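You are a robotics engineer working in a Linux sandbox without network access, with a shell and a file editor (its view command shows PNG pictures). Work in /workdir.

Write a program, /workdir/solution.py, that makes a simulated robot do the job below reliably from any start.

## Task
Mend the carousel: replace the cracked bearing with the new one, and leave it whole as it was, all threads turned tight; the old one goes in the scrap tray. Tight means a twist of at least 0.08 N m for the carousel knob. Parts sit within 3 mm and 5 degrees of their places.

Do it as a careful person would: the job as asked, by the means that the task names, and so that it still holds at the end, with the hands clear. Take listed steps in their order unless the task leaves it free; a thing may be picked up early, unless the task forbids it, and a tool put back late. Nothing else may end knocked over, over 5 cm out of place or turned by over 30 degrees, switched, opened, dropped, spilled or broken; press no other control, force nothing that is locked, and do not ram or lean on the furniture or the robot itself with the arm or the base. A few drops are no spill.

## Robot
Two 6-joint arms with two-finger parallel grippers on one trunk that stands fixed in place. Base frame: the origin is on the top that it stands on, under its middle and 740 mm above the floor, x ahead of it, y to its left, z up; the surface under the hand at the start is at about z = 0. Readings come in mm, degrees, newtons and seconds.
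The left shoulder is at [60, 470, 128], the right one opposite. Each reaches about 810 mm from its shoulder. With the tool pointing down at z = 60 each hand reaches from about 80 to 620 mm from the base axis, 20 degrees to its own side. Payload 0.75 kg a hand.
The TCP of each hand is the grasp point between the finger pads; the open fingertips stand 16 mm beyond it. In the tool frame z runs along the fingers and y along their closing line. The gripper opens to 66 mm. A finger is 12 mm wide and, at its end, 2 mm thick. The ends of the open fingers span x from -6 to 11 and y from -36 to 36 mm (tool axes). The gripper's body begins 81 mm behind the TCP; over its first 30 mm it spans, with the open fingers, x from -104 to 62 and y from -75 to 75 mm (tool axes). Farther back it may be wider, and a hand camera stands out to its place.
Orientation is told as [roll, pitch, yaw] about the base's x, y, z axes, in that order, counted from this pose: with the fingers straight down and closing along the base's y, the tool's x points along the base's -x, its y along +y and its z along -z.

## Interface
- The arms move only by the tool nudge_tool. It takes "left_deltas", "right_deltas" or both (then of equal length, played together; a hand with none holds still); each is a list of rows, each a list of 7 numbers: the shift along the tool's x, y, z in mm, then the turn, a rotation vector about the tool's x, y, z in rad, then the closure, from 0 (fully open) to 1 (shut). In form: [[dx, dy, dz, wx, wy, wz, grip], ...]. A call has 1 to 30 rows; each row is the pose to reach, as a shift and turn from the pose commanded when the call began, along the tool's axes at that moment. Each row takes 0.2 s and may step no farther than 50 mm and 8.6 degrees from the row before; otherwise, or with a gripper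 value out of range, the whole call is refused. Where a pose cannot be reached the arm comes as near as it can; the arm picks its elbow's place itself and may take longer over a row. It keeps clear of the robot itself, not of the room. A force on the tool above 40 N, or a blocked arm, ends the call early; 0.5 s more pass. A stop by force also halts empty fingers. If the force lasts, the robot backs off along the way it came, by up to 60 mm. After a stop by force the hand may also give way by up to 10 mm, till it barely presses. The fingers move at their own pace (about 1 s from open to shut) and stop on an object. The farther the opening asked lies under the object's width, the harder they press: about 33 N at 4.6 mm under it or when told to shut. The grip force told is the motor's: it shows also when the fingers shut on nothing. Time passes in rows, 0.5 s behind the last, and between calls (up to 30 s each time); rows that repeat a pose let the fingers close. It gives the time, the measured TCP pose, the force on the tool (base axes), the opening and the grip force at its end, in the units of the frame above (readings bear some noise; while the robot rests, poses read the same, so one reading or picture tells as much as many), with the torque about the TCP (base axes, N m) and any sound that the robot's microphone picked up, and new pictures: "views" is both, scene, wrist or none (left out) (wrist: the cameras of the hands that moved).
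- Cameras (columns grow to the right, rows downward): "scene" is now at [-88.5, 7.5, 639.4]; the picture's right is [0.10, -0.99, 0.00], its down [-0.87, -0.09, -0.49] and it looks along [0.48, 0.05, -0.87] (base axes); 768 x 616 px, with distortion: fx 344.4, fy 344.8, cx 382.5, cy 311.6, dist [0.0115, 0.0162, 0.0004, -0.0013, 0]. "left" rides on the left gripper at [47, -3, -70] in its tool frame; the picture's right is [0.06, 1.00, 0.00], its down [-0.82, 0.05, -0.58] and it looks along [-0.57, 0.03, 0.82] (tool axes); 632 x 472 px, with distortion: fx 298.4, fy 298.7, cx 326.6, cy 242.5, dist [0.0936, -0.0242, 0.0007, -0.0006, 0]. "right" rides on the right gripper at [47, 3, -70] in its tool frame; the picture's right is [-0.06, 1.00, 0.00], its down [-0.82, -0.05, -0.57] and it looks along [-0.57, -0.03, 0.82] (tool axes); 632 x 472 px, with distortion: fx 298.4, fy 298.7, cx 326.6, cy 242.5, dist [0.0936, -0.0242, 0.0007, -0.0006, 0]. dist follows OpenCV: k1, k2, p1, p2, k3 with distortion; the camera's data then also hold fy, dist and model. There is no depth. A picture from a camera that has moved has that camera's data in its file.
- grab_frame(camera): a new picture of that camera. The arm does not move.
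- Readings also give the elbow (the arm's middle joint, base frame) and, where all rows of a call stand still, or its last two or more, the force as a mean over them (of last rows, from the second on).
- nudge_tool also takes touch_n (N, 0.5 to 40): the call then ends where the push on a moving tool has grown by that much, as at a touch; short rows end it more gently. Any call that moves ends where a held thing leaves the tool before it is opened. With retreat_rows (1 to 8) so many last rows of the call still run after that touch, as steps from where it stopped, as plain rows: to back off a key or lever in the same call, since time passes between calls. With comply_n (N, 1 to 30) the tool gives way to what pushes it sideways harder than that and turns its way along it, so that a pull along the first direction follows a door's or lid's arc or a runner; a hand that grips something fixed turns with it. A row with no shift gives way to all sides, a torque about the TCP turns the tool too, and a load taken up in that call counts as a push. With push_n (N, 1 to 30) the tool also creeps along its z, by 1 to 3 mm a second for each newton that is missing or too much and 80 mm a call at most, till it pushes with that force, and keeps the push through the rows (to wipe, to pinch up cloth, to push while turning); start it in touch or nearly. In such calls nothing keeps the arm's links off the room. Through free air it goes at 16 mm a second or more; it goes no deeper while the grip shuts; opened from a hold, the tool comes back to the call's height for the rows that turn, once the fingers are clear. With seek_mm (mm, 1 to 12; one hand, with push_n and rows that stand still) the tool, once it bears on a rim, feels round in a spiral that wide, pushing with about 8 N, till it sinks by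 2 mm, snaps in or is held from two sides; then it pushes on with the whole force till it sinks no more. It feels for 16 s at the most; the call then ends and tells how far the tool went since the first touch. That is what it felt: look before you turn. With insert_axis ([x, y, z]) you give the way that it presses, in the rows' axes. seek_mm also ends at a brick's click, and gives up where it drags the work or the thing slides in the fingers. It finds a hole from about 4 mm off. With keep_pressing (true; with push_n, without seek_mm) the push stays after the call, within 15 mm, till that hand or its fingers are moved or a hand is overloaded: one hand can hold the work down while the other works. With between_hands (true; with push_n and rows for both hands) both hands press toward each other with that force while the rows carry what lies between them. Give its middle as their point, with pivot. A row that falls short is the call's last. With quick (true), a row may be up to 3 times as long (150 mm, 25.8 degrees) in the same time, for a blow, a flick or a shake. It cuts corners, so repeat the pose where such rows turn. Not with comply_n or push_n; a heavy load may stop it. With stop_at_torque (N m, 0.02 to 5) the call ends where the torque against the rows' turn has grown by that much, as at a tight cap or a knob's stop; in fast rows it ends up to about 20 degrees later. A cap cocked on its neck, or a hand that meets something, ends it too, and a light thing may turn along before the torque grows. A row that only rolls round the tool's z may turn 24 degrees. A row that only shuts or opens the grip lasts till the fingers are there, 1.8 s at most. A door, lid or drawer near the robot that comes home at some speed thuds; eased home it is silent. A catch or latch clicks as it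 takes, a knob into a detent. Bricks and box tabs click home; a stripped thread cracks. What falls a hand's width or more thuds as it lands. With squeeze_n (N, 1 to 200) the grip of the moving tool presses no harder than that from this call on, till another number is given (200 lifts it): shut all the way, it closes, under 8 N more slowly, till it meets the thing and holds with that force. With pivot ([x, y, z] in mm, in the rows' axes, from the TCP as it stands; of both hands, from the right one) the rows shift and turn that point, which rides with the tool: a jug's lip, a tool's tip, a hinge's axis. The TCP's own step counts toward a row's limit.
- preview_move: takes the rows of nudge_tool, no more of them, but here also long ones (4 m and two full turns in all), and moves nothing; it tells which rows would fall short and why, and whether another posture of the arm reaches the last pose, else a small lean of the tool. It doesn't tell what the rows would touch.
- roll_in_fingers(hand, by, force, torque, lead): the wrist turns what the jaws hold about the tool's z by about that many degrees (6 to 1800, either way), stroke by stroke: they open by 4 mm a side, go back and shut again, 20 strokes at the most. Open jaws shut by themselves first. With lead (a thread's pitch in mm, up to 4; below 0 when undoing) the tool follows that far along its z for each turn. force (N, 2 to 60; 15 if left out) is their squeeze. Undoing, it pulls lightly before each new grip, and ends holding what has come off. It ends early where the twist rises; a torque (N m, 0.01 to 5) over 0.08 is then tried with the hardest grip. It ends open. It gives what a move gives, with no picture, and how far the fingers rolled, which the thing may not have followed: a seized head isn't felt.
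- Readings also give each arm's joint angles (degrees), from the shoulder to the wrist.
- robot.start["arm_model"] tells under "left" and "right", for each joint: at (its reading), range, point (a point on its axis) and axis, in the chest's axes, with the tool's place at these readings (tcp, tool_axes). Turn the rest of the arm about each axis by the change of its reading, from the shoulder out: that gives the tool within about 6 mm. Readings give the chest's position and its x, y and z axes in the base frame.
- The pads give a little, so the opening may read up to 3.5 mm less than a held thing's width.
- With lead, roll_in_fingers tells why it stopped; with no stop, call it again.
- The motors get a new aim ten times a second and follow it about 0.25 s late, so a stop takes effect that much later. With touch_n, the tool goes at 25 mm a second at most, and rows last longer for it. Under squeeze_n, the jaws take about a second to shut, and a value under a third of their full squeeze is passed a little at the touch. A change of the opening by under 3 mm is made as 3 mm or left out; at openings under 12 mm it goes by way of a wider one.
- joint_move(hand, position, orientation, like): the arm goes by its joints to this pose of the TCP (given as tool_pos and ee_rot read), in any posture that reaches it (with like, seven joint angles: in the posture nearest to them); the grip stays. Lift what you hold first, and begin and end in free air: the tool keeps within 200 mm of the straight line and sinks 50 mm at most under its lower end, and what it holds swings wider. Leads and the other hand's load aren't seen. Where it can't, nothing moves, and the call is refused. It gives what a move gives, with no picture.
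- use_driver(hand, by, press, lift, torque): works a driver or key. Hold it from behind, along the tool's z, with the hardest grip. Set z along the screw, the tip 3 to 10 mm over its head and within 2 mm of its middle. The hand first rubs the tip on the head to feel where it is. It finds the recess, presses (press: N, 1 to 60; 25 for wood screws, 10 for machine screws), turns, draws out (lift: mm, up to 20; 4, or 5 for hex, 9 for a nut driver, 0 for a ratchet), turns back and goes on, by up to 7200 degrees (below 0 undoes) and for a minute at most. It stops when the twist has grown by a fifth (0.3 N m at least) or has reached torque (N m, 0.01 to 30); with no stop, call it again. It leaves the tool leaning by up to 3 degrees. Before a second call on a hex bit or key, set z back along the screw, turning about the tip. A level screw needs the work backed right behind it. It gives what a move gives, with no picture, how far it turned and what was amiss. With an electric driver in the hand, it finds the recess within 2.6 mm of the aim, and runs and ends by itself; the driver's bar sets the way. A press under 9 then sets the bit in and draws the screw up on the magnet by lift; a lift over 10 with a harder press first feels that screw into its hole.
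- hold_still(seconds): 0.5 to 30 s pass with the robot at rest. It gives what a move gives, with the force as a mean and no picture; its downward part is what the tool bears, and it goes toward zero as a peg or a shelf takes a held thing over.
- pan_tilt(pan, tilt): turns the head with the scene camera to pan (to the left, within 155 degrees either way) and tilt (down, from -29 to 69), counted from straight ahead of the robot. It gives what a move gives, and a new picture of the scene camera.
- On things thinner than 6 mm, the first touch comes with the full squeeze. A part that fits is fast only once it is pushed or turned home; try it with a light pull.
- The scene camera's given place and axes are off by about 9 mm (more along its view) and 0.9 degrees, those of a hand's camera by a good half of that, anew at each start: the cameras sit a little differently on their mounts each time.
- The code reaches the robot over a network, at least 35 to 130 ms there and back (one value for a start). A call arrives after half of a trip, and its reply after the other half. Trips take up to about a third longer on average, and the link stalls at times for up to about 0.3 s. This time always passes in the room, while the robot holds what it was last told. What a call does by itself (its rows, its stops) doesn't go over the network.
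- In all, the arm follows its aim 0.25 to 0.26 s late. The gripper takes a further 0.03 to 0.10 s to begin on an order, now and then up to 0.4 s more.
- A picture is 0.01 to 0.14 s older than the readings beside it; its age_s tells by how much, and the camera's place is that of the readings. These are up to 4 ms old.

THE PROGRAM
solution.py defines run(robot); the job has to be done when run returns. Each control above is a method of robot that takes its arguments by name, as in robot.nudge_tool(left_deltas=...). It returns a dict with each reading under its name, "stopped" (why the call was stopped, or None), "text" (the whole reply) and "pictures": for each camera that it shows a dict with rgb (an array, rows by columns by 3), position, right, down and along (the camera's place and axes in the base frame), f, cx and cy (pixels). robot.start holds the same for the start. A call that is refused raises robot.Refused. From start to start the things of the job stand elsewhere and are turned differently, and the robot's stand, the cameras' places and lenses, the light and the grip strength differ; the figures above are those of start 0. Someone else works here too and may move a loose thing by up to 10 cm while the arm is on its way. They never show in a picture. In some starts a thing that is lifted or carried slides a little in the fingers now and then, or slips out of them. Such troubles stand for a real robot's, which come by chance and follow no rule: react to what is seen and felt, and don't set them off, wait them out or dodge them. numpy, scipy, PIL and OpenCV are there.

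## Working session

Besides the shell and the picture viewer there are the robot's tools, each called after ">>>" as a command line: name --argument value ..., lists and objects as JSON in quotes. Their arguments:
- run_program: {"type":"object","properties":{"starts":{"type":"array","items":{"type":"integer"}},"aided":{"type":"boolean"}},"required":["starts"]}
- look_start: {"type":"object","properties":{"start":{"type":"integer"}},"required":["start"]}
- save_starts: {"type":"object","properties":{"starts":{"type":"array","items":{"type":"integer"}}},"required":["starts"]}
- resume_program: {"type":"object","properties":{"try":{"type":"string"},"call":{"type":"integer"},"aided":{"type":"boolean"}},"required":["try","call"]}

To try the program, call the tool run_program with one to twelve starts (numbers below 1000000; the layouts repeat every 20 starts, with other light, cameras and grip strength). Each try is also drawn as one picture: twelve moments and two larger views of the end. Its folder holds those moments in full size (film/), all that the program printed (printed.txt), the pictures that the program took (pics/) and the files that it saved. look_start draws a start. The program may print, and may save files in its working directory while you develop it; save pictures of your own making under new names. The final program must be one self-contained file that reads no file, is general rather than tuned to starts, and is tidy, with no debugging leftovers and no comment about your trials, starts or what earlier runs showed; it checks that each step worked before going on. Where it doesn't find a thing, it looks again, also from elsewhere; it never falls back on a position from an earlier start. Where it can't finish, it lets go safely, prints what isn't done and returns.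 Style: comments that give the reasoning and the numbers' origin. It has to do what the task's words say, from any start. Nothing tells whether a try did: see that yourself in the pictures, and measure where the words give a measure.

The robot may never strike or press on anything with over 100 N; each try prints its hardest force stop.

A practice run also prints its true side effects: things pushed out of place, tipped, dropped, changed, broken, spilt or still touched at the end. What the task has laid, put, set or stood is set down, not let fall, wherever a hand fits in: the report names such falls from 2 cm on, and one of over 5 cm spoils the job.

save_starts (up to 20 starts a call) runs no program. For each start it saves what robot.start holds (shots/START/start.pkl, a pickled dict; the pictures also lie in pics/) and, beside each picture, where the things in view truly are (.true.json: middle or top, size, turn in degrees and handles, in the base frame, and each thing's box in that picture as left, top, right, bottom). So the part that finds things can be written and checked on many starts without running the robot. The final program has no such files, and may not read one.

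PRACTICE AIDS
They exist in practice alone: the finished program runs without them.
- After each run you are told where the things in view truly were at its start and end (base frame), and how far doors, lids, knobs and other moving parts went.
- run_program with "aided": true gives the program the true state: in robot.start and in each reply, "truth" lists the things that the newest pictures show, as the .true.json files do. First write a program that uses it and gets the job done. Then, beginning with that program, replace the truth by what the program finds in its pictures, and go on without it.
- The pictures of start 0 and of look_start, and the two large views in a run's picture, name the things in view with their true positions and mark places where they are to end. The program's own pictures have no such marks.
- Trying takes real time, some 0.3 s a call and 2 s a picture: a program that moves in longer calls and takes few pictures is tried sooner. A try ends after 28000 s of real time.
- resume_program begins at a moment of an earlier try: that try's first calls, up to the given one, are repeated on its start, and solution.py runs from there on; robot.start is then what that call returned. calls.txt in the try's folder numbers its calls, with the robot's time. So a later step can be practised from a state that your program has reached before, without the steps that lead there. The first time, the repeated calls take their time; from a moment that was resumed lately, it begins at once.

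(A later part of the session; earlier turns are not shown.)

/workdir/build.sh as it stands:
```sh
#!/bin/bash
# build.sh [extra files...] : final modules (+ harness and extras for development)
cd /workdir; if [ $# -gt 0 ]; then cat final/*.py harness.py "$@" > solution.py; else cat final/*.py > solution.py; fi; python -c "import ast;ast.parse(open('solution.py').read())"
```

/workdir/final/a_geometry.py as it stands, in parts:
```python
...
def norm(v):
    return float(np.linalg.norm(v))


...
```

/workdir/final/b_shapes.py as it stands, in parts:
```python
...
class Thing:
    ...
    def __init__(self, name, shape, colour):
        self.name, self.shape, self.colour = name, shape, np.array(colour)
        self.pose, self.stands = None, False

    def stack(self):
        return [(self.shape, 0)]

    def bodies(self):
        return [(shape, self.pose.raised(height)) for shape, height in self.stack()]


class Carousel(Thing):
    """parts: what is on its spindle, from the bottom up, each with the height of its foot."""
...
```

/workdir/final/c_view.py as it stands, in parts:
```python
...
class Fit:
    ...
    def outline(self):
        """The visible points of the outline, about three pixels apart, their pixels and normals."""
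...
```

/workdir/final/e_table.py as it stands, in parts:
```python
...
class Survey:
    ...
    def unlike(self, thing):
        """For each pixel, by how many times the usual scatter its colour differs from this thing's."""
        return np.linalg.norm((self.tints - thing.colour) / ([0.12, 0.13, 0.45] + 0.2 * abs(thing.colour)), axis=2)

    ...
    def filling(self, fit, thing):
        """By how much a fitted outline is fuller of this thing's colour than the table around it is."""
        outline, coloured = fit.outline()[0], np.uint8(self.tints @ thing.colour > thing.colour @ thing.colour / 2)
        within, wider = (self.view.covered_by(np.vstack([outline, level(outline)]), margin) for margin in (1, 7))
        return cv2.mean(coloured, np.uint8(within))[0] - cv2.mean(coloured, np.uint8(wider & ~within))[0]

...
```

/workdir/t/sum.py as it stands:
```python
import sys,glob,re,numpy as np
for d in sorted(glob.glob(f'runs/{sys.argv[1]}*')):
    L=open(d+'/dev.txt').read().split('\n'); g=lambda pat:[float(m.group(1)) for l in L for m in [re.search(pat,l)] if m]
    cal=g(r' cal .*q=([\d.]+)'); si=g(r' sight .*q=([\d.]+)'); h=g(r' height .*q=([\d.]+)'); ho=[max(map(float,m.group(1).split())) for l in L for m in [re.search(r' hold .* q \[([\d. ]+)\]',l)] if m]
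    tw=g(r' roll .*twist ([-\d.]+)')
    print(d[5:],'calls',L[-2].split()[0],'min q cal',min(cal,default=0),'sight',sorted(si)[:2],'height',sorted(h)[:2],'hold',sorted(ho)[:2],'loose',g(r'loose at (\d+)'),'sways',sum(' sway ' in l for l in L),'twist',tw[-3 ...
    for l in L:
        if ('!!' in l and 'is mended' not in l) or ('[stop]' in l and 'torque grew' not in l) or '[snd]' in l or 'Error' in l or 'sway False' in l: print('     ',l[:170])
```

```bash
cd /workdir && python - <<'EOF'
p='final/e_table.py'; s=open(p).read()
s=s.replace("(self.tints - thing.colour) / ([0.12, 0.13, 0.45] + 0.2 * abs(thing.colour))","(self.tints - thing.colour) / thing.scatter")
s=s.replace('''        outline, coloured = fit.outline()[0], np.uint8(self.tints @ thing.colour > thing.colour @ thing.colour / 2)
''','''        outline, coloured = fit.outline()[0], np.uint8(self.unlike(thing) < np.linalg.norm(self.tints / thing.scatter, axis=2))
''')
open(p,'w').write(s)
p='final/b_shapes.py'; s=open(p).read()
s=s.replace('''        self.pose, self.stands = None, False

    def stack(self):
        return [(self.shape, 0)]
''','''        self.pose, self.stands = None, False

    @property
    def scatter(self):
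        """Of its colour, from one light and camera to another."""
        return [0.12, 0.13, 0.45] + 0.2 * abs(self.colour)

    def stack(self):
        return [(self.shape, 0)]
''')
open(p,'w').write(s)
EOF
./py t/tray.py; grep -n "" runs/031_start68/dev.txt | awk -F'[: ]' '$2>=930 && $2<=1230' | grep -v "      go\|settle\|room\|  lower" | cut -c1-190 | grep -v "sight l carousel q" | tail -48
```

```text
031_start65 34 (0.45, 0.53, 0.54, 0.86, 0.0, 0.0, 3.0) (0.28, 0.46, 0.52, 0.61, 0.0, 15.0, 18.0)
024_start36 34 (0.81, 0.93, 0.94, 0.87, 0.0, 0.0, 4.0) (0.49, 0.73, 0.75, 0.66, 0.0, 0.0, 16.0)
026_start39 33 (0.56, 0.64, 0.65, 0.88, 0.0, -1.0, 2.0) (0.3, 0.61, 0.77, 0.49, 0.0, 90.0, 25.0)
029_start49 33 (0.55, 0.61, 0.64, 0.9, 0.0, -3.0, 3.0) (0.29, 0.53, 0.62, 0.55, 0.0, 90.0, 13.0)
029_start50 38 (0.58, 0.65, 0.67, 0.88, 0.0, -3.0, 3.0) (0.3, 0.4, 0.5, 0.74, 0.0, -16.0, 10.0)
030_start57 34 (0.76, 0.83, 0.88, 0.91, 0.0, 0.0, 2.0) (0.38, 0.59, 0.71, 0.64, 0.0, 2.0, 16.0)
min good [0.45, 0.53, 0.54, 0.73] max good rank 0.0 max bad 0.49
719:1090   sight r carousel knob q=0.81 [329.83 -37.34  25.95] d [ 0.16 -0.99  0.59] lean [0.72 0.15] [([329.0, -36.0, 13.0], -34.0, 180, 1090)]
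722:1097   hold carousel knob w 25.7 q [0.86 0.94] in [ -1.44   0.   -25.32] d [ 0.32  0.   -0.44] -0.3 at [330.48 -38.55  39.49] [([330.0, -37.0, 26.0], -34.0, 179, 1097)]
723:1097   spot carousel knob [ 110. -180.    0.]
724:1097 == set_down t=2037
726:1101   hold carousel knob w 25.7 q [0.94 0.97] in [ -1.12   0.   -25.76] d [ 0.15 -0.05 -0.1 ] -0.8 at [ 110.28 -178.39   58.97] [([109.0, -189.0, 53.0], -23.0, 120, 1101)]
735:1113   recog r carousel knob q=0.43 s=0.28 col=2.4 [ 103.27 -213.13   10.93] at [ 107.65 -191.14    0.  ] lean 69 [([102.0, -214.0, 13.0], -41.0, 180, 1113)]
737:1117   recog r carousel knob q=0.34 s=0.19 col=1.4 [ 101.06 -210.11   10.85] at [ 107.65 -191.14    0.  ] lean 91 [([102.0, -214.0, 13.0], -41.0, 180, 1117)]
738:1117 !! Trouble: the carousel knob is not where it was set down.
739:1117 == clear_hands t=2068
740:1126 == back_on_spindle carousel knob t=2082
743:1128   height carousel knob False 152.5 q=0.33 [([102.0, -214.0, 13.0], -41.0, 180, 1128)]
745:1131 == look_for carousel knob t=2094
746:1132   places carousel knob [[105.0, -215.0, 0.0]] [([102.0, -214.0, 13.0], -41.0, 180, 1132)]
748:1135   recog r carousel knob q=0.79 s=0.60 col=1.6 [ 101.14 -213.02   11.61] at [ 105. -215.    0.] lean 179 [([102.0, -214.0, 13.0], -41.0, 180, 1135)]
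749:1138 == put_on carousel knob t=2113
751:1138 == fetch carousel knob t=2113
753:1138 == pick_up carousel knob t=2113
755:1141   sight l carousel knob q=0.76 [ 103.97 -214.99   24.7 ] d [ 2.92 -2.06  0.09] lean [ 0.43 -0.37] [([102.0, -214.0, 13.0], -41.0, 180, 1141)]
756:1144   sight l carousel knob q=0.89 [ 103.93 -214.31   25.97] d [-0.04  0.68  1.27] lean [ 0.4  -0.46] [([102.0, -214.0, 13.0], -41.0, 180, 1144)]
757:1146   sight l carousel knob q=0.92 [ 103.74 -213.79   26.43] d [-0.19  0.51  0.46] lean [ 0.41 -0.46] [([102.0, -214.0, 13.0], -41.0, 180, 1146)]
760:1151   hold carousel knob w 25.7 q [0.88 0.86] in [ -8.18  -0.   -23.83] d [-0.77  0.33  0.26] -0.4 at [ 107.02 -212.95   35.04] [([104.0, -213.0, 22.0], -41.0, 180, 1151)]
761:1151   spot carousel knob [240. 270.   0.]
762:1151 == set_down t=2136
764:1155   hold carousel knob w 25.7 q [0.93 0.92] in [ -8.95   0.33 -23.56] d [-0.09 -0.09  0.25] -0.3 at [241.3  271.86  51.56] [([232.0, 281.0, 49.0], 32.0, 100, 1155)]
772:1166   recog l carousel knob q=0.89 s=0.74 col=1.9 [232.11 278.55  13.8 ] at [231.05 279.4    0.  ] lean 90 [([231.0, 278.0, 14.0], 42.0, 90, 1166)]
774:1170   recog l carousel knob q=0.94 s=0.79 col=1.3 [232.16 278.19  12.98] at [231.05 279.4    0.  ] lean 88 [([231.0, 278.0, 14.0], 42.0, 90, 1170)]
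776:1170 == fetch carousel knob t=2167
778:1170 == pick_up carousel knob t=2167
780:1174   sight l carousel knob q=0.98 [240.72 268.63  12.09] d [-0.15  0.09 -0.43] lean [-38.4   42.48] [([231.0, 278.0, 14.0], 42.0, 90, 1174)]
781:1177 !! Trouble: the left arm fell short of a pose.
782:1177 == clear_hands t=2179
783:1187 == put_on carousel knob t=2193
785:1187 == fetch carousel knob t=2193
787:1187 == pick_up carousel knob t=2193
789:1190   sight l carousel knob q=0.93 [240.8  268.56  11.73] d [ 0.08 -0.07 -0.36] lean [-38.02  42.82] [([231.0, 278.0, 14.0], 42.0, 90, 1190)]
790:1193   sight l carousel knob q=0.96 [240.95 268.08  12.7 ] d [ 0.15 -0.48  0.97] lean [-37.92  42.91] [([231.0, 278.0, 14.0], 42.0, 90, 1193)]
791:1195   sight l carousel knob q=0.90 [240.43 268.27  13.34] d [-0.52  0.19  0.64] lean [-37.9   42.93] [([231.0, 278.0, 14.0], 42.0, 90, 1195)]
794:1199   hold carousel knob w 25.7 q [0.93 0.92] in [-11.22  -0.    -3.44] d [0.1  0.2  0.13] -0.1 at [243.3  269.35  34.21] [([234.0, 279.0, 35.0], 41.0, 90, 1199)]
795:1199   spot carousel knob [240. 270.   0.]
796:1199 == set_down t=2210
798:1203   hold carousel knob w 25.7 q [0.95 0.93] in [-11.12   0.2   -3.31] d [-0.01  0.02  0.05] 0.0 at [241.36 270.13  48.73] [([232.0, 280.0, 49.0], 41.0, 92, 1203)]
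806:1214   recog l carousel knob q=0.95 s=0.89 col=1.6 [234.92 277.78  13.01] at [233.95 276.2    0.  ] lean 88 [([234.0, 278.0, 13.0], 42.0, 90, 1214)]
808:1218   recog l carousel knob q=0.95 s=0.72 col=1.4 [235.21 277.72  12.61] at [233.95 276.2    0.  ] lean 88 [([234.0, 278.0, 13.0], 42.0, 90, 1218)]
810:1218 == fetch carousel knob t=2236
812:1218 == pick_up carousel knob t=2236
814:1222   sight l carousel knob q=0.93 [243.7  268.25  11.77] d [-0.26  0.13 -0.38] lean [-38.65  42.25] [([234.0, 278.0, 13.0], 42.0, 90, 1222)]
815:1226   sight l carousel knob q=0.97 [243.77 268.17  12.38] d [ 0.07 -0.09  0.61] lean [-37.75  43.05] [([234.0, 278.0, 13.0], 42.0, 90, 1226)]
816:1228   sight l carousel knob q=0.87 [243.83 267.66  12.45] d [ 0.06 -0.51  0.07] lean [-38.29  42.58] [([234.0, 278.0, 13.0], 42.0, 90, 1228)]
```

```bash
cd /workdir && for r in 67 65; do echo == $r; grep "  lower\|sway\|put_on\|settle" runs/031_start$r/dev.txt | awk '/put_on new/{f=1} /put_on spacer/{f=0} f' | cut -c1-150 | head -44; done
```

```text
== 67
363 == put_on new bearing t=608
379   settle 1 [0.03 0.55 0.9 ] [ 0.12 -0.2   0.  ] q [ 64.   5. 145.  -0. -15.   1.]
390   settle 4 [ 0.49 -0.28  0.84] [-0.18 -0.07  0.  ] q [68. 34. 60.  1. 41.  0.]
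392   lower 158.8 rel [ -0.62   1.15 158.77] at [301.91 150.06 159.63] aim [302.52 148.91 156.36] F [1.6 0.4 1.2]
395   sway True 3
398   lower 152.7 rel [ -1.18   1.12 152.68] at [301.34 150.03 153.55] aim [302.52 148.91 148.86] F [0.9 0.5 2.5]
400   sway True 2
402   lower 147.1 rel [  1.56   1.35 147.12] at [304.07 150.26 147.98] aim [302.51 148.91 143.86] F [0.9 3.1 2.7]
404   sway True 2
407   lower 135.8 rel [  0.54   1.35 135.81] at [303.04 150.25 136.67] aim [302.5  148.91 131.86] F [0.3 1.3 2.5]
409   sway True 2
410   lower 128.9 rel [  0.84   1.56 128.91] at [303.33 150.47 129.77] aim [302.49 148.91 124.86] F [0.3 3.5 2.5]
412   sway True 2
413   lower 120.6 rel [  0.82   1.39 120.6 ] at [303.3  150.3  121.46] aim [302.49 148.91 117.86] F [2.2 5.9 1.8]
415   sway True 2
416   lower 115.3 rel [  0.81   1.5  115.29] at [303.29 150.41 116.15] aim [302.48 148.91 110.86] F [0.7 1.5 1.3]
418   sway True 2
419   lower 108.0 rel [  0.61   1.45 107.98] at [303.09 150.35 108.84] aim [302.47 148.91 103.86] F [0.8 2.2 2.3]
421   sway True 2
423   lower 95.7 rel [ 0.41  1.49 95.69] at [302.88 150.4   96.55] aim [302.46 148.91  89.86] F [0.1 2.8 2.7]
425   sway True 2
439   lower 31.1 rel [ 0.84  2.11 31.08] at [303.24 151.01  31.94] aim [302.4  148.9   22.86] F [-1.7 -0.7  5.9]
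444 == put_on ring dish t=722
459   settle 1 [-0.51  0.4   0.2 ] [ 0.11 -0.39  0.  ] q [ 25. -10. 147.   4.  19.   1.]
469   settle 4 [ 0.17 -0.78  0.99] [-0.14 -0.1   0.  ] q [ 51.  -7. 108.   3.  54.   1.]
475   lower 148.5 rel [  0.08  -0.42 148.49] at [302.88 149.5  148.6 ] aim [302.8  149.93 145.61] F [0.1 1.7 7. ]
477   sway True 2
496   lower 48.7 rel [ 0.49 -0.4  48.74] at [303.21 149.63  48.85] aim [302.71 150.04  44.11] F [-4.1  6.6 13.5]
== 65
348 == put_on new bearing t=569
364   settle 1 [-0.3  -0.23 -0.1 ] [-0.04  0.34  0.  ] q [ 70.  18. 124.   1.  -9.   1.]
374   settle 3 [-0.11 -0.11 -0.87] [-0.34 -0.11 -0.  ] q [72. 20. 82.  1. 32.  1.]
378   lower 156.4 rel [  0.57   0.94 156.43] at [243.72 101.99 156.19] aim [243.15 101.05 150.26] F [0.6 1.8 4.2]
381   sway True 3
383   lower 151.4 rel [  0.19   1.6  151.44] at [243.35 102.65 151.21] aim [243.16 101.05 145.26] F [3.  5.5 2.2]
385   sway False 2
392   settle 5 [1.05 0.71 0.03] [-0.06 -0.25 -0.  ] q [72. 20. 82.  1. 33.  1.]
395   lower 156.6 rel [ -0.34   0.85 156.59] at [242.81 101.9  156.35] aim [243.15 101.05 152.76] F [0.7 1.5 2.1]
398   sway True 3
401   lower 149.0 rel [ -0.42   1.48 148.97] at [242.74 102.54 148.73] aim [243.16 101.05 145.26] F [1.1 2.1 1.5]
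407   sway True 6
410   lower 141.5 rel [  0.96   2.14 141.5 ] at [244.12 103.19 141.27] aim [243.16 101.05 137.76] F [0.6 2.6 1.1]
412   sway True 2
413   lower 136.6 rel [  0.81   2.07 136.59] at [243.97 103.12 136.35] aim [243.16 101.05 130.76] F [0.9 2.6 2.8]
415   sway True 2
416   lower 128.7 rel [  0.78   2.29 128.73] at [243.94 103.34 128.49] aim [243.17 101.05 123.76] F [1.2 2.7 2.2]
418   sway True 2
419   lower 121.7 rel [  0.53   2.16 121.74] at [243.7  103.21 121.5 ] aim [243.17 101.05 116.76] F [1.2 2.6 3. ]
421   sway True 2
423   lower 107.7 rel [  0.76   2.3  107.65] at [243.93 103.35 107.42] aim [243.18 101.05 102.76] F [0.1 1.9 2.1]
425   sway True 2
426   lower 101.7 rel [  0.52   2.38 101.68] at [243.7  103.42 101.44] aim [243.18 101.04  95.76] F [0.4 3.5 3.1]
428   sway True 2
443   lower 30.6 rel [ 1.11  2.64 30.65] at [244.32 103.68  30.41] aim [243.21 101.04  21.76] F [-2.1 -4.4  8.3]
448 == put_on ring dish t=706
466   settle 3 [-0.4  -0.36  0.87] [ 0.03 -0.05  0.  ] q [ 86. -14. 151.  -1.  14.   0.]
474   settle 1 [-0.58  0.01 -0.17] [ 0.16  0.08 -0.  ] q [ 64.  -6. 106.  -1.  51.   2.]
499   lower 47.8 rel [-0.17 -1.5  47.78] at [242.31 100.69  48.86] aim [242.49 102.18  45.08] F [-2.1  5.7 11.2]
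```

```bash
cd /workdir && ./build.sh exp/none.py
```

```text
(no output)
```

>>> run_program --starts '[70,71,72,73,74,75,76,77,78,79]' --aided true

```text
start 70: the program ran to its end; ended at 1268 s after 758 calls; force stops 0; side effects: none; picture: runs/032_start70/film.png
truly, at the start (base frame, mm): new bearing middle [167.0, -172.0, 8.0], turned 136.0 degrees; ring dish middle [250.0, 50.0, 63.0], turned -90.0 degrees; earring disc middle [250.0, 50.0, 124.0], turned -90.0 degrees; walnut collar middle [250.0, 50.0, 142.0], turned -90.0 degrees; carousel knob middle [250.0, 50.0, 162.0], turned -90.0 degrees; scrap top [262.0, -114.0, 4.0], turned -99.0 degrees; marble carousel base middle [250.0, 50.0, 79.0], turned -90.0 degrees; leaflet middle [471.0, 105.0, 133.0], turned -96.0 degrees; scrap tray middle [262.0, -114.0, 15.0], turned -99.0 degrees
truly, at the end (base frame, mm): ring dish middle [250.0, 50.0, 63.0], turned -89.0 degrees; earring disc middle [249.0, 51.0, 124.0], turned -86.0 degrees; walnut collar middle [249.0, 51.0, 142.0], turned -87.0 degrees; carousel knob middle [249.0, 51.0, 162.0], turned 139.0 degrees; cracked bearing middle [257.0, -113.0, 12.0], turned -161.0 degrees; scrap top [263.0, -112.0, 4.0], turned -99.0 degrees; ball of yarn middle [590.0, -510.0, 39.0], turned -78.0 degrees; thread spool middle [590.0, 590.0, 22.0], turned -90.0 degrees; thread spool middle [590.0, 650.0, 22.0], turned -90.0 degrees
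The carousel is mended, and the cracked bearing is in the scrap tray.

start 71: the program ran to its end; ended at 1333 s after 773 calls; force stops 0; side effects: none; picture: runs/032_start71/film.png
truly, at the start (base frame, mm): new bearing middle [183.0, -63.0, 8.0], turned 27.0 degrees; ring dish middle [250.0, 50.0, 63.0], turned -90.0 degrees; earring disc middle [250.0, 50.0, 124.0], turned -90.0 degrees; walnut collar middle [250.0, 50.0, 142.0], turned -90.0 degrees; carousel knob middle [250.0, 50.0, 162.0], turned -90.0 degrees; scrap top [188.0, -215.0, 4.0], turned -72.0 degrees; marble carousel base middle [250.0, 50.0, 79.0], turned -90.0 degrees; leaflet middle [457.0, 154.0, 133.0], turned -94.0 degrees; scrap tray middle [188.0, -215.0, 15.0], turned -72.0 degrees
truly, at the end (base frame, mm): ring dish middle [249.0, 51.0, 63.0], turned -88.0 degrees; earring disc middle [249.0, 51.0, 124.0], turned -90.0 degrees; walnut collar middle [249.0, 51.0, 142.0], turned -90.0 degrees; carousel knob middle [249.0, 52.0, 162.0], turned -1.0 degrees; cracked bearing middle [190.0, -209.0, 12.0], turned -137.0 degrees; scrap top [190.0, -213.0, 4.0], turned -72.0 degrees; ball of yarn middle [590.0, -510.0, 39.0], turned -78.0 degrees; scrap tray middle [190.0, -213.0, 15.0], turned -72.0 degrees; leaflet middle [457.0, 154.0, 133.0], turned -94.0 degrees; thread spool middle [590.0, 590.0, 22.0], turned -90.0 degrees
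The carousel is mended, and the cracked bearing is in the scrap tray.

start 72: the program ran to its end; ended at 1334 s after 823 calls; force stops 0; side effects: none; picture: runs/032_start72/film.png
truly, at the start (base frame, mm): new bearing middle [201.0, -47.0, 8.0], turned 62.0 degrees; ring dish middle [250.0, 150.0, 63.0], turned -90.0 degrees; earring disc middle [250.0, 150.0, 124.0], turned -90.0 degrees; walnut collar middle [250.0, 150.0, 142.0], turned -90.0 degrees; carousel knob middle [250.0, 150.0, 162.0], turned -90.0 degrees; scrap top [364.0, -131.0, 4.0], turned -57.0 degrees; marble carousel base middle [250.0, 150.0, 79.0], turned -90.0 degrees; leaflet middle [556.0, 134.0, 133.0], turned -89.0 degrees; ball of yarn middle [590.0, -410.0, 39.0], turned -78.0 degrees
truly, at the end (base frame, mm): ring dish middle [253.0, 151.0, 63.0], turned -94.0 degrees; earring disc middle [253.0, 151.0, 124.0], turned -89.0 degrees; walnut collar middle [253.0, 151.0, 142.0], turned -102.0 degrees; carousel knob middle [252.0, 151.0, 162.0], turned 142.0 degrees; cracked bearing middle [366.0, -120.0, 12.0], turned -145.0 degrees; scrap top [365.0, -130.0, 4.0], turned -57.0 degrees; ball of yarn middle [590.0, -410.0, 39.0], turned -78.0 degrees; marble carousel base middle [252.0, 151.0, 79.0], turned -89.0 degrees
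Trouble: the right arm was stopped: stopped in row 12 (right hand): the held thing left the tool; the commanded pose is now the measured one.
Trouble: the left arm was stopped: stopped in row 6 (left hand): the held thing left the tool; the commanded pose is now the measured one.
The carousel is mended, and the cracked bearing is in the scrap tray.

start 73: the program ran to its end; ended at 1283 s after 808 calls; force stops 0; side effects: none; picture: runs/032_start73/film.png
truly, at the start (base frame, mm): new bearing middle [329.0, -138.0, 8.0], turned -89.0 degrees; ring dish middle [300.0, 150.0, 63.0], turned -90.0 degrees; earring disc middle [300.0, 150.0, 124.0], turned -90.0 degrees; walnut collar middle [300.0, 150.0, 142.0], turned -90.0 degrees; carousel knob middle [300.0, 150.0, 162.0], turned -90.0 degrees; scrap top [290.0, -26.0, 4.0], turned -53.0 degrees; scrap tray middle [290.0, -26.0, 15.0], turned -53.0 degrees; marble carousel base middle [300.0, 150.0, 79.0], turned -90.0 degrees; leaflet middle [592.0, 187.0, 133.0], turned -84.0 degrees
truly, at the end (base frame, mm): ring dish middle [303.0, 149.0, 63.0], turned -94.0 degrees; earring disc middle [303.0, 149.0, 124.0], turned -89.0 degrees; walnut collar middle [303.0, 149.0, 142.0], turned -96.0 degrees; carousel knob middle [302.0, 149.0, 162.0], turned 142.0 degrees; cracked bearing middle [295.0, -24.0, 12.0], turned -123.0 degrees; scrap top [291.0, -24.0, 4.0], turned -53.0 degrees; marble carousel base middle [302.0, 149.0, 79.0], turned -91.0 degrees; ball of yarn middle [640.0, -410.0, 39.0], turned -78.0 degrees
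Trouble: the knob has missed the stud.
The carousel is mended, and the cracked bearing is in the scrap tray.

start 74: the program ran to its end; ended at 1846 s after 1088 calls; force stops 0; side effects: none; picture: runs/032_start74/film.png
truly, at the start (base frame, mm): new bearing middle [157.0, -72.0, 8.0], turned 58.0 degrees; ring dish middle [300.0, 50.0, 63.0], turned -90.0 degrees; earring disc middle [300.0, 50.0, 124.0], turned -90.0 degrees; walnut collar middle [300.0, 50.0, 142.0], turned -90.0 degrees; carousel knob middle [300.0, 50.0, 162.0], turned -90.0 degrees; scrap top [268.0, -105.0, 4.0], turned -6.0 degrees; marble carousel base middle [300.0, 50.0, 79.0], turned -90.0 degrees; scrap tray middle [268.0, -105.0, 15.0], turned -6.0 degrees; leaflet middle [538.0, -13.0, 133.0], turned -90.0 degrees
truly, at the end (base frame, mm): ring dish middle [301.0, 51.0, 63.0], turned -90.0 degrees; earring disc middle [300.0, 51.0, 124.0], turned -93.0 degrees; walnut collar middle [300.0, 51.0, 142.0], turned -87.0 degrees; carousel knob middle [300.0, 51.0, 162.0], turned -76.0 degrees; cracked bearing middle [277.0, -97.0, 12.0], turned -103.0 degrees; scrap top [269.0, -104.0, 4.0], turned -6.0 degrees; ball of yarn middle [640.0, -510.0, 39.0], turned -78.0 degrees
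Trouble: the walnut collar is not where it was.
Trouble: the knob's thread does not catch.
Trouble: the knob's thread does not catch.
The carousel is mended, and the cracked bearing is in the scrap tray.

start 75: the program ran to its end; ended at 1252 s after 772 calls; force stops 0; side effects: none; picture: runs/032_start75/film.png
truly, at the start (base frame, mm): new bearing middle [180.0, 54.0, 8.0], turned 144.0 degrees; ring dish middle [300.0, 150.0, 63.0], turned -90.0 degrees; earring disc middle [300.0, 150.0, 124.0], turned -90.0 degrees; walnut collar middle [300.0, 150.0, 142.0], turned -90.0 degrees; carousel knob middle [300.0, 150.0, 162.0], turned -90.0 degrees; scrap top [206.0, -100.0, 4.0], turned -56.0 degrees; marble carousel base middle [300.0, 150.0, 79.0], turned -90.0 degrees; leaflet middle [501.0, 28.0, 133.0], turned -90.0 degrees; ball of yarn middle [640.0, -410.0, 39.0], turned -78.0 degrees
truly, at the end (base frame, mm): ring dish middle [302.0, 148.0, 63.0], turned -91.0 degrees; earring disc middle [302.0, 148.0, 124.0], turned -93.0 degrees; walnut collar middle [302.0, 148.0, 142.0], turned -93.0 degrees; carousel knob middle [302.0, 149.0, 162.0], turned 142.0 degrees; cracked bearing middle [206.0, -99.0, 12.0], turned -113.0 degrees; scrap top [207.0, -97.0, 4.0], turned -56.0 degrees; marble carousel base middle [302.0, 149.0, 79.0], turned -91.0 degrees; ball of yarn middle [640.0, -410.0, 39.0], turned -78.0 degrees
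Trouble: the knob has missed the stud.
The carousel is mended, and the cracked bearing is in the scrap tray.

start 76: the program ran to its end; ended at 1330 s after 830 calls; force stops 0; side effects: none; picture: runs/032_start76/film.png
truly, at the start (base frame, mm): new bearing middle [144.0, -10.0, 8.0], turned -45.0 degrees; ring dish middle [150.0, 150.0, 63.0], turned -90.0 degrees; earring disc middle [150.0, 150.0, 124.0], turned -90.0 degrees; walnut collar middle [150.0, 150.0, 142.0], turned -90.0 degrees; carousel knob middle [150.0, 150.0, 162.0], turned -90.0 degrees; scrap top [158.0, -139.0, 4.0], turned -80.0 degrees; leaflet middle [417.0, 164.0, 133.0], turned -93.0 degrees; ball of yarn middle [490.0, -410.0, 39.0], turned -78.0 degrees; marble carousel base middle [150.0, 150.0, 79.0], turned -90.0 degrees
truly, at the end (base frame, mm): ring dish middle [151.0, 150.0, 63.0], turned -90.0 degrees; earring disc middle [151.0, 150.0, 124.0], turned -90.0 degrees; walnut collar middle [151.0, 150.0, 142.0], turned -89.0 degrees; carousel knob middle [150.0, 150.0, 162.0], turned -64.0 degrees; cracked bearing middle [164.0, -137.0, 12.0], turned -132.0 degrees; scrap top [158.0, -137.0, 4.0], turned -80.0 degrees; ball of yarn middle [490.0, -410.0, 39.0], turned -78.0 degrees; leaflet middle [417.0, 164.0, 133.0], turned -93.0 degrees; thread spool middle [490.0, 690.0, 22.0], turned -90.0 degrees; thread spool middle [490.0, 750.0, 22.0], turned -90.0 degrees
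The carousel is mended, and the cracked bearing is in the scrap tray.

start 77: the program ran to its end; ended at 1268 s after 761 calls; force stops 0; side effects: none; picture: runs/032_start77/film.png
truly, at the start (base frame, mm): new bearing middle [165.0, -66.0, 8.0], turned -59.0 degrees; ring dish middle [200.0, 100.0, 63.0], turned -90.0 degrees; earring disc middle [200.0, 100.0, 124.0], turned -90.0 degrees; walnut collar middle [200.0, 100.0, 142.0], turned -90.0 degrees; carousel knob middle [200.0, 100.0, 162.0], turned -90.0 degrees; scrap top [280.0, -106.0, 4.0], turned -90.0 degrees; leaflet middle [460.0, -19.0, 133.0], turned -87.0 degrees; scrap tray middle [280.0, -106.0, 15.0], turned -90.0 degrees; marble carousel base middle [200.0, 100.0, 79.0], turned -90.0 degrees
truly, at the end (base frame, mm): ring dish middle [200.0, 101.0, 63.0], turned -88.0 degrees; earring disc middle [200.0, 101.0, 124.0], turned -86.0 degrees; walnut collar middle [201.0, 102.0, 142.0], turned -87.0 degrees; carousel knob middle [200.0, 102.0, 162.0], turned 142.0 degrees; cracked bearing middle [285.0, -104.0, 12.0], turned -147.0 degrees; scrap top [282.0, -104.0, 4.0], turned -90.0 degrees; ball of yarn middle [540.0, -460.0, 39.0], turned -78.0 degrees; thread spool middle [540.0, 640.0, 22.0], turned -90.0 degrees; thread spool middle [540.0, 700.0, 22.0], turned -90.0 degrees
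The carousel is mended, and the cracked bearing is in the scrap tray.

start 78: the program ran to its end; ended at 1221 s after 766 calls; force stops 0; side effects: none; picture: runs/032_start78/film.png
truly, at the start (base frame, mm): new bearing middle [259.0, -68.0, 8.0], turned -65.0 degrees; ring dish middle [300.0, 50.0, 63.0], turned -90.0 degrees; earring disc middle [300.0, 50.0, 124.0], turned -90.0 degrees; walnut collar middle [300.0, 50.0, 142.0], turned -90.0 degrees; carousel knob middle [300.0, 50.0, 162.0], turned -90.0 degrees; scrap top [350.0, -210.0, 4.0], turned -109.0 degrees; marble carousel base middle [300.0, 50.0, 79.0], turned -90.0 degrees; scrap tray middle [350.0, -210.0, 15.0], turned -109.0 degrees; leaflet middle [582.0, -41.0, 133.0], turned -86.0 degrees
truly, at the end (base frame, mm): ring dish middle [300.0, 50.0, 63.0], turned -90.0 degrees; earring disc middle [299.0, 50.0, 124.0], turned -92.0 degrees; walnut collar middle [300.0, 50.0, 142.0], turned -90.0 degrees; carousel knob middle [299.0, 51.0, 162.0], turned 145.0 degrees; cracked bearing middle [349.0, -209.0, 12.0], turned -154.0 degrees; scrap top [351.0, -210.0, 4.0], turned -109.0 degrees; scrap tray middle [351.0, -210.0, 15.0], turned -109.0 degrees; ball of yarn middle [640.0, -510.0, 39.0], turned -78.0 degrees
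The carousel is mended, and the cracked bearing is in the scrap tray.

start 79: the program ran to its end; ended at 1482 s after 909 calls; force stops 0; side effects: none; picture: runs/032_start79/film.png
truly, at the start (base frame, mm): new bearing middle [375.0, -28.0, 8.0], turned 131.0 degrees; ring dish middle [300.0, 100.0, 63.0], turned -90.0 degrees; earring disc middle [300.0, 100.0, 124.0], turned -90.0 degrees; walnut collar middle [300.0, 100.0, 142.0], turned -90.0 degrees; carousel knob middle [300.0, 100.0, 162.0], turned -90.0 degrees; scrap top [376.0, -130.0, 4.0], turned 167.0 degrees; marble carousel base middle [300.0, 100.0, 79.0], turned -90.0 degrees; scrap tray middle [376.0, -130.0, 15.0], turned 167.0 degrees; leaflet middle [574.0, 85.0, 133.0], turned -86.0 degrees
truly, at the end (base frame, mm): ring dish middle [299.0, 106.0, 63.0], turned -103.0 degrees; earring disc middle [299.0, 107.0, 124.0], turned -94.0 degrees; walnut collar middle [299.0, 106.0, 142.0], turned -103.0 degrees; carousel knob middle [299.0, 107.0, 162.0], turned -5.0 degrees; cracked bearing middle [376.0, -127.0, 12.0], turned -98.0 degrees; scrap top [378.0, -128.0, 4.0], turned 167.0 degrees; ball of yarn middle [640.0, -460.0, 39.0], turned -78.0 degrees
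Trouble: the left arm was stopped: stopped in row 8 (left hand): the held thing left the tool; the commanded pose is now the measured one.
Trouble: the left arm was stopped: stopped in row 8 (left hand): the held thing left the tool; the commanded pose is now the measured one.
The carousel is mended, and the cracked bearing is in the scrap tray.
```

```bash
cd /workdir && python t/sum.py 032 | cut -c1-200; for r in 73 75; do echo == $r; awk '/== start_thread/{f=1} /== tighten/{f=0} f' runs/032_start$r/dev.txt | grep -v "      go\|room" | cut -c1-200 | head -24; done
```

```text
032_start70 calls 758 min q cal 0.72 sight [0.6, 0.63] height [0.73, 0.74] hold [0.68, 0.7] loose [20.0] sways 3 twist [0.21, 0.21, 0.33]
032_start71 calls 773 min q cal 0.81 sight [0.68, 0.69] height [0.7, 0.75] hold [0.67, 0.73] loose [18.0] sways 0 twist [0.1, 0.18, 0.3]
032_start72 calls 823 min q cal 0.82 sight [0.41, 0.66] height [0.41, 0.66] hold [0.62, 0.65] loose [26.0, 14.0] sways 2 twist [0.26, 0.26, 0.32]
      307    [stop] stopped in row 12 (right hand): the held thing left the tool; the commanded pose is now the measured one
      307 !! Trouble: the right arm was stopped: stopped in row 12 (right hand): the held thing left the tool; the commanded pose is now the measured one.
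      467    [stop] stopped in row 6 (left hand): the held thing left the tool; the commanded pose is now the measured one
      467 !! Trouble: the left arm was stopped: stopped in row 6 (left hand): the held thing left the tool; the commanded pose is now the measured one.
032_start73 calls 808 min q cal 0.78 sight [0.66, 0.66] height [0.68, 0.68] hold [0.66, 0.69] loose [18.0] sways 2 twist [0.17, 0.19, 0.28]
      641 !! Trouble: the knob has missed the stud.
032_start74 calls 1088 min q cal 0.78 sight [0.09, 0.65] height [0.46, 0.71] hold [0.68, 0.69] loose [18.0] sways 2 twist [0.25, 0.23, 0.26]
      563 !! Trouble: the walnut collar is not where it was.
      712   sway False 6
      746 !! Trouble: the knob's thread does not catch.
      860   sway False 4
      882 !! Trouble: the knob's thread does not catch.
032_start75 calls 772 min q cal 0.77 sight [0.65, 0.66] height [0.71, 0.72] hold [0.66, 0.67] loose [24.0] sways 1 twist [0.26, 0.23, 0.28]
      614 !! Trouble: the knob has missed the stud.
032_start76 calls 830 min q cal 0.75 sight [0.63, 0.67] height [0.7, 0.74] hold [0.59, 0.61] loose [18.0] sways 2 twist [0.24, 0.24, 0.29]
      729   sway False 9
032_start77 calls 761 min q cal 0.83 sight [0.63, 0.66] height [0.73, 0.74] hold [0.61, 0.69] loose [20.0] sways 1 twist [0.26, 0.28, 0.32]
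032_start78 calls 766 min q cal 0.79 sight [0.64, 0.66] height [0.68, 0.72] hold [0.66, 0.67] loose [16.0] sways 4 twist [0.17, 0.26, 0.29]
      502   sway False 3
032_start79 calls 909 min q cal 0.73 sight [0.59, 0.61] height [0.25, 0.72] hold [0.64, 0.66] loose [24.0] sways 2 twist [0.23, 0.19, 0.41]
      261    [stop] stopped in row 8 (left hand): the held thing left the tool; the commanded pose is now the measured one
      261 !! Trouble: the left arm was stopped: stopped in row 8 (left hand): the held thing left the tool; the commanded pose is now the measured one.
      682    [stop] stopped in row 8 (left hand): the held thing left the tool; the commanded pose is now the measured one
      682    [snd] heard: thud
      682 !! Trouble: the left arm was stopped: stopped in row 8 (left hand): the held thing left the tool; the commanded pose is now the measured one.
== 73
619 == start_thread t=931
620   roll -150 False w 25.7 [303.91 147.15 191.52] twist 0.01 F [ 0.7 -0.9 -1.3] [([301.0, 149.0, 181.0], 142.0, 0, 620)]
621   hold carousel knob w 25.7 q [0.87 0.85] in [-0.12 -0.08  0.13] d [0.38 0.03 1.68] 0.2 at [303.82 147.19 168.81] [([301.0, 149.0, 181.0], 142.0, 0, 621)]
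625   settle 4 [0.21 0.06 1.47] [ 0.23 -0.15 -0.  ] q [ 52.  10.  86.   1.  87. 150.]
627   lower 160.0 rel [  0.31  -1.13 159.98] at [304.67 145.53 160.84] aim [304.35 146.67 158.17] F [ 0.6 -0.5  1.4]
629   sway True 2
631   lower 158.0 rel [ -0.63  -1.57 157.98] at [303.72 145.09 158.84] aim [304.33 146.69 154.17] F [ 2.  -2.5  5.2]
638   sway True 7
639   roll 150 False w 25.7 [295.36 144.22 176.08] twist 0.07 F [-5.1 -0.2 -2. ] [([293.0, 146.0, 165.0], -157.0, 2, 639)]
641   sight l carousel q=0.74 [304.74 147.62   0.44] d [ 1.15  0.09 -0.44] lean [ 0.23 -0.23] [([302.0, 149.0, 79.0], -91.0, 0, 641)]
641 !! Trouble: the knob has missed the stud.
641 == clear_hands t=968
643 == put_back t=969
644 == set_down t=970
644   spot carousel knob [370. 310.   0.]
649   hold carousel knob w 25.7 q [0.84 0.81] in [ 0.26 -0.04  1.81] d [-0.08  0.04  0.14] 0.0 at [369.43 310.49  35.57] [([365.0, 312.0, 47.0], 19.0, 1, 649)]
650   settle 1 [-1.04  1.67 -0.08] [-0.1  -0.08 -0.  ] q [ 27.  10. 117.   1.  54.  -0.]
655   lower 1.3 rel [ 0.12 -1.34  1.28] at [370.12 308.66   1.28] aim [370. 310.  -4.] F [-2.9  1.7 14.8]
660   recog l carousel knob q=0.89 s=0.63 col=1.5 [369.47 308.62  13.23] at [370.1  308.67   0.  ] lean 1 [([365.0, 311.0, 13.0], 18.0, 0, 660)]
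665 == put_on carousel knob t=1005
667   sight l carousel q=0.78 [304.93 146.71   0.61] d [ 0.18 -0.91  0.17] lean [0.09 0.26] [([302.0, 149.0, 79.0], -91.0, 0, 667)]
670   sight l carousel q=0.82 [305.55 147.04   0.48] d [ 0.63  0.33 -0.13] lean [-0.29  0.01] [([302.0, 149.0, 79.0], -91.0, 0, 670)]
670 == pick_up carousel knob t=1013
674   sight l carousel knob q=0.97 [369.41 308.51   0.02] d [-0.19  0.17 -0.22] lean [0.01 0.02] [([365.0, 311.0, 13.0], 18.0, 0, 674)]
== 75
601 == start_thread t=927
602   roll -150 False w 25.8 [296.26 151.62 193.71] twist -0.03 F [ 0.6 -1.  -1.4] [([301.0, 150.0, 185.0], 143.0, 1, 602)]
603   hold carousel knob w 25.8 q [0.98 0.97] in [-0.97  0.03 -0.05] d [-0.12  0.01  0.06] -0.1 at [296.51 153.03 172.72] [([302.0, 150.0, 185.0], 143.0, 1, 603)]
605   settle 2 [-0.38 -0.01  0.41] [-0.01 -0.16 -0.  ] q [ 53.   8.  88.   2.  81. 154.]
609   lower 157.8 rel [  1.04   0.16 157.84] at [298.34 151.26 158.35] aim [297.31 151.11 153.81] F [-0.5 -0.8 10.5]
611   sway True 2
612   roll 150 False w 25.8 [288.97 145.69 172.38] twist 0.05 F [-0.1 -3.  -0.9] [([293.0, 143.0, 164.0], -156.0, 1, 612)]
614   sight l carousel q=0.71 [296.84 151.5   -0.08] d [-0.55  0.07 -0.59] lean [ 0.08 -0.16] [([302.0, 149.0, 79.0], -91.0, 0, 614)]
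614 !! Trouble: the knob has missed the stud.
614 == clear_hands t=948
616 == put_back t=950
617 == set_down t=951
617   spot carousel knob [300. 330.   0.]
622   hold carousel knob w 25.8 q [1. 1.] in [-1.09  0.03  0.01] d [ 0.    0.02 -0.05] -0.2 at [301.7  329.37  37.13] [([308.0, 326.0, 50.0], 17.0, 0, 622)]
623   settle 1 [ 0.56 -1.11 -0.4 ] [-0.03  0.14 -0.  ] q [ 30.  -1. 133.   2.  46.   4.]
628   lower 0.3 rel [0.35 0.85 0.27] at [300.35 330.85   0.27] aim [300. 330.  -4.] F [-4.8  2.4 18.8]
633   recog l carousel knob q=0.88 s=0.58 col=1.3 [300.48 330.68  13.17] at [300.32 330.85   0.  ] lean 2 [([307.0, 328.0, 13.0], 17.0, 0, 633)]
638 == put_on carousel knob t=986
640   sight l carousel q=0.76 [297.04 151.91   0.45] d [0.19 0.41 0.53] lean [ 0.01 -0.27] [([302.0, 149.0, 79.0], -91.0, 0, 640)]
643   sight l carousel q=0.72 [297.34 151.55   0.47] d [ 0.3  -0.36  0.02] lean [-0.15 -0.12] [([302.0, 149.0, 79.0], -91.0, 0, 643)]
643 == pick_up carousel knob t=995
647   sight l carousel knob q=0.91 [301.1  330.75   0.11] d [ 0.62  0.43 -0.07] lean [0.01 0.01] [([307.0, 328.0, 13.0], 17.0, 0, 647)]
650   sight l carousel knob q=0.92 [300.61 330.93  -0.1 ] d [-0.5   0.19 -0.21] lean [-0.01  0.03] [([307.0, 328.0, 13.0], 17.0, 0, 650)]
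652   sight l carousel knob q=0.82 [300.7  330.5    0.24] d [ 0.09 -0.44  0.34] lean [-0.04  0.01] [([307.0, 328.0, 13.0], 17.0, 0, 652)]
```

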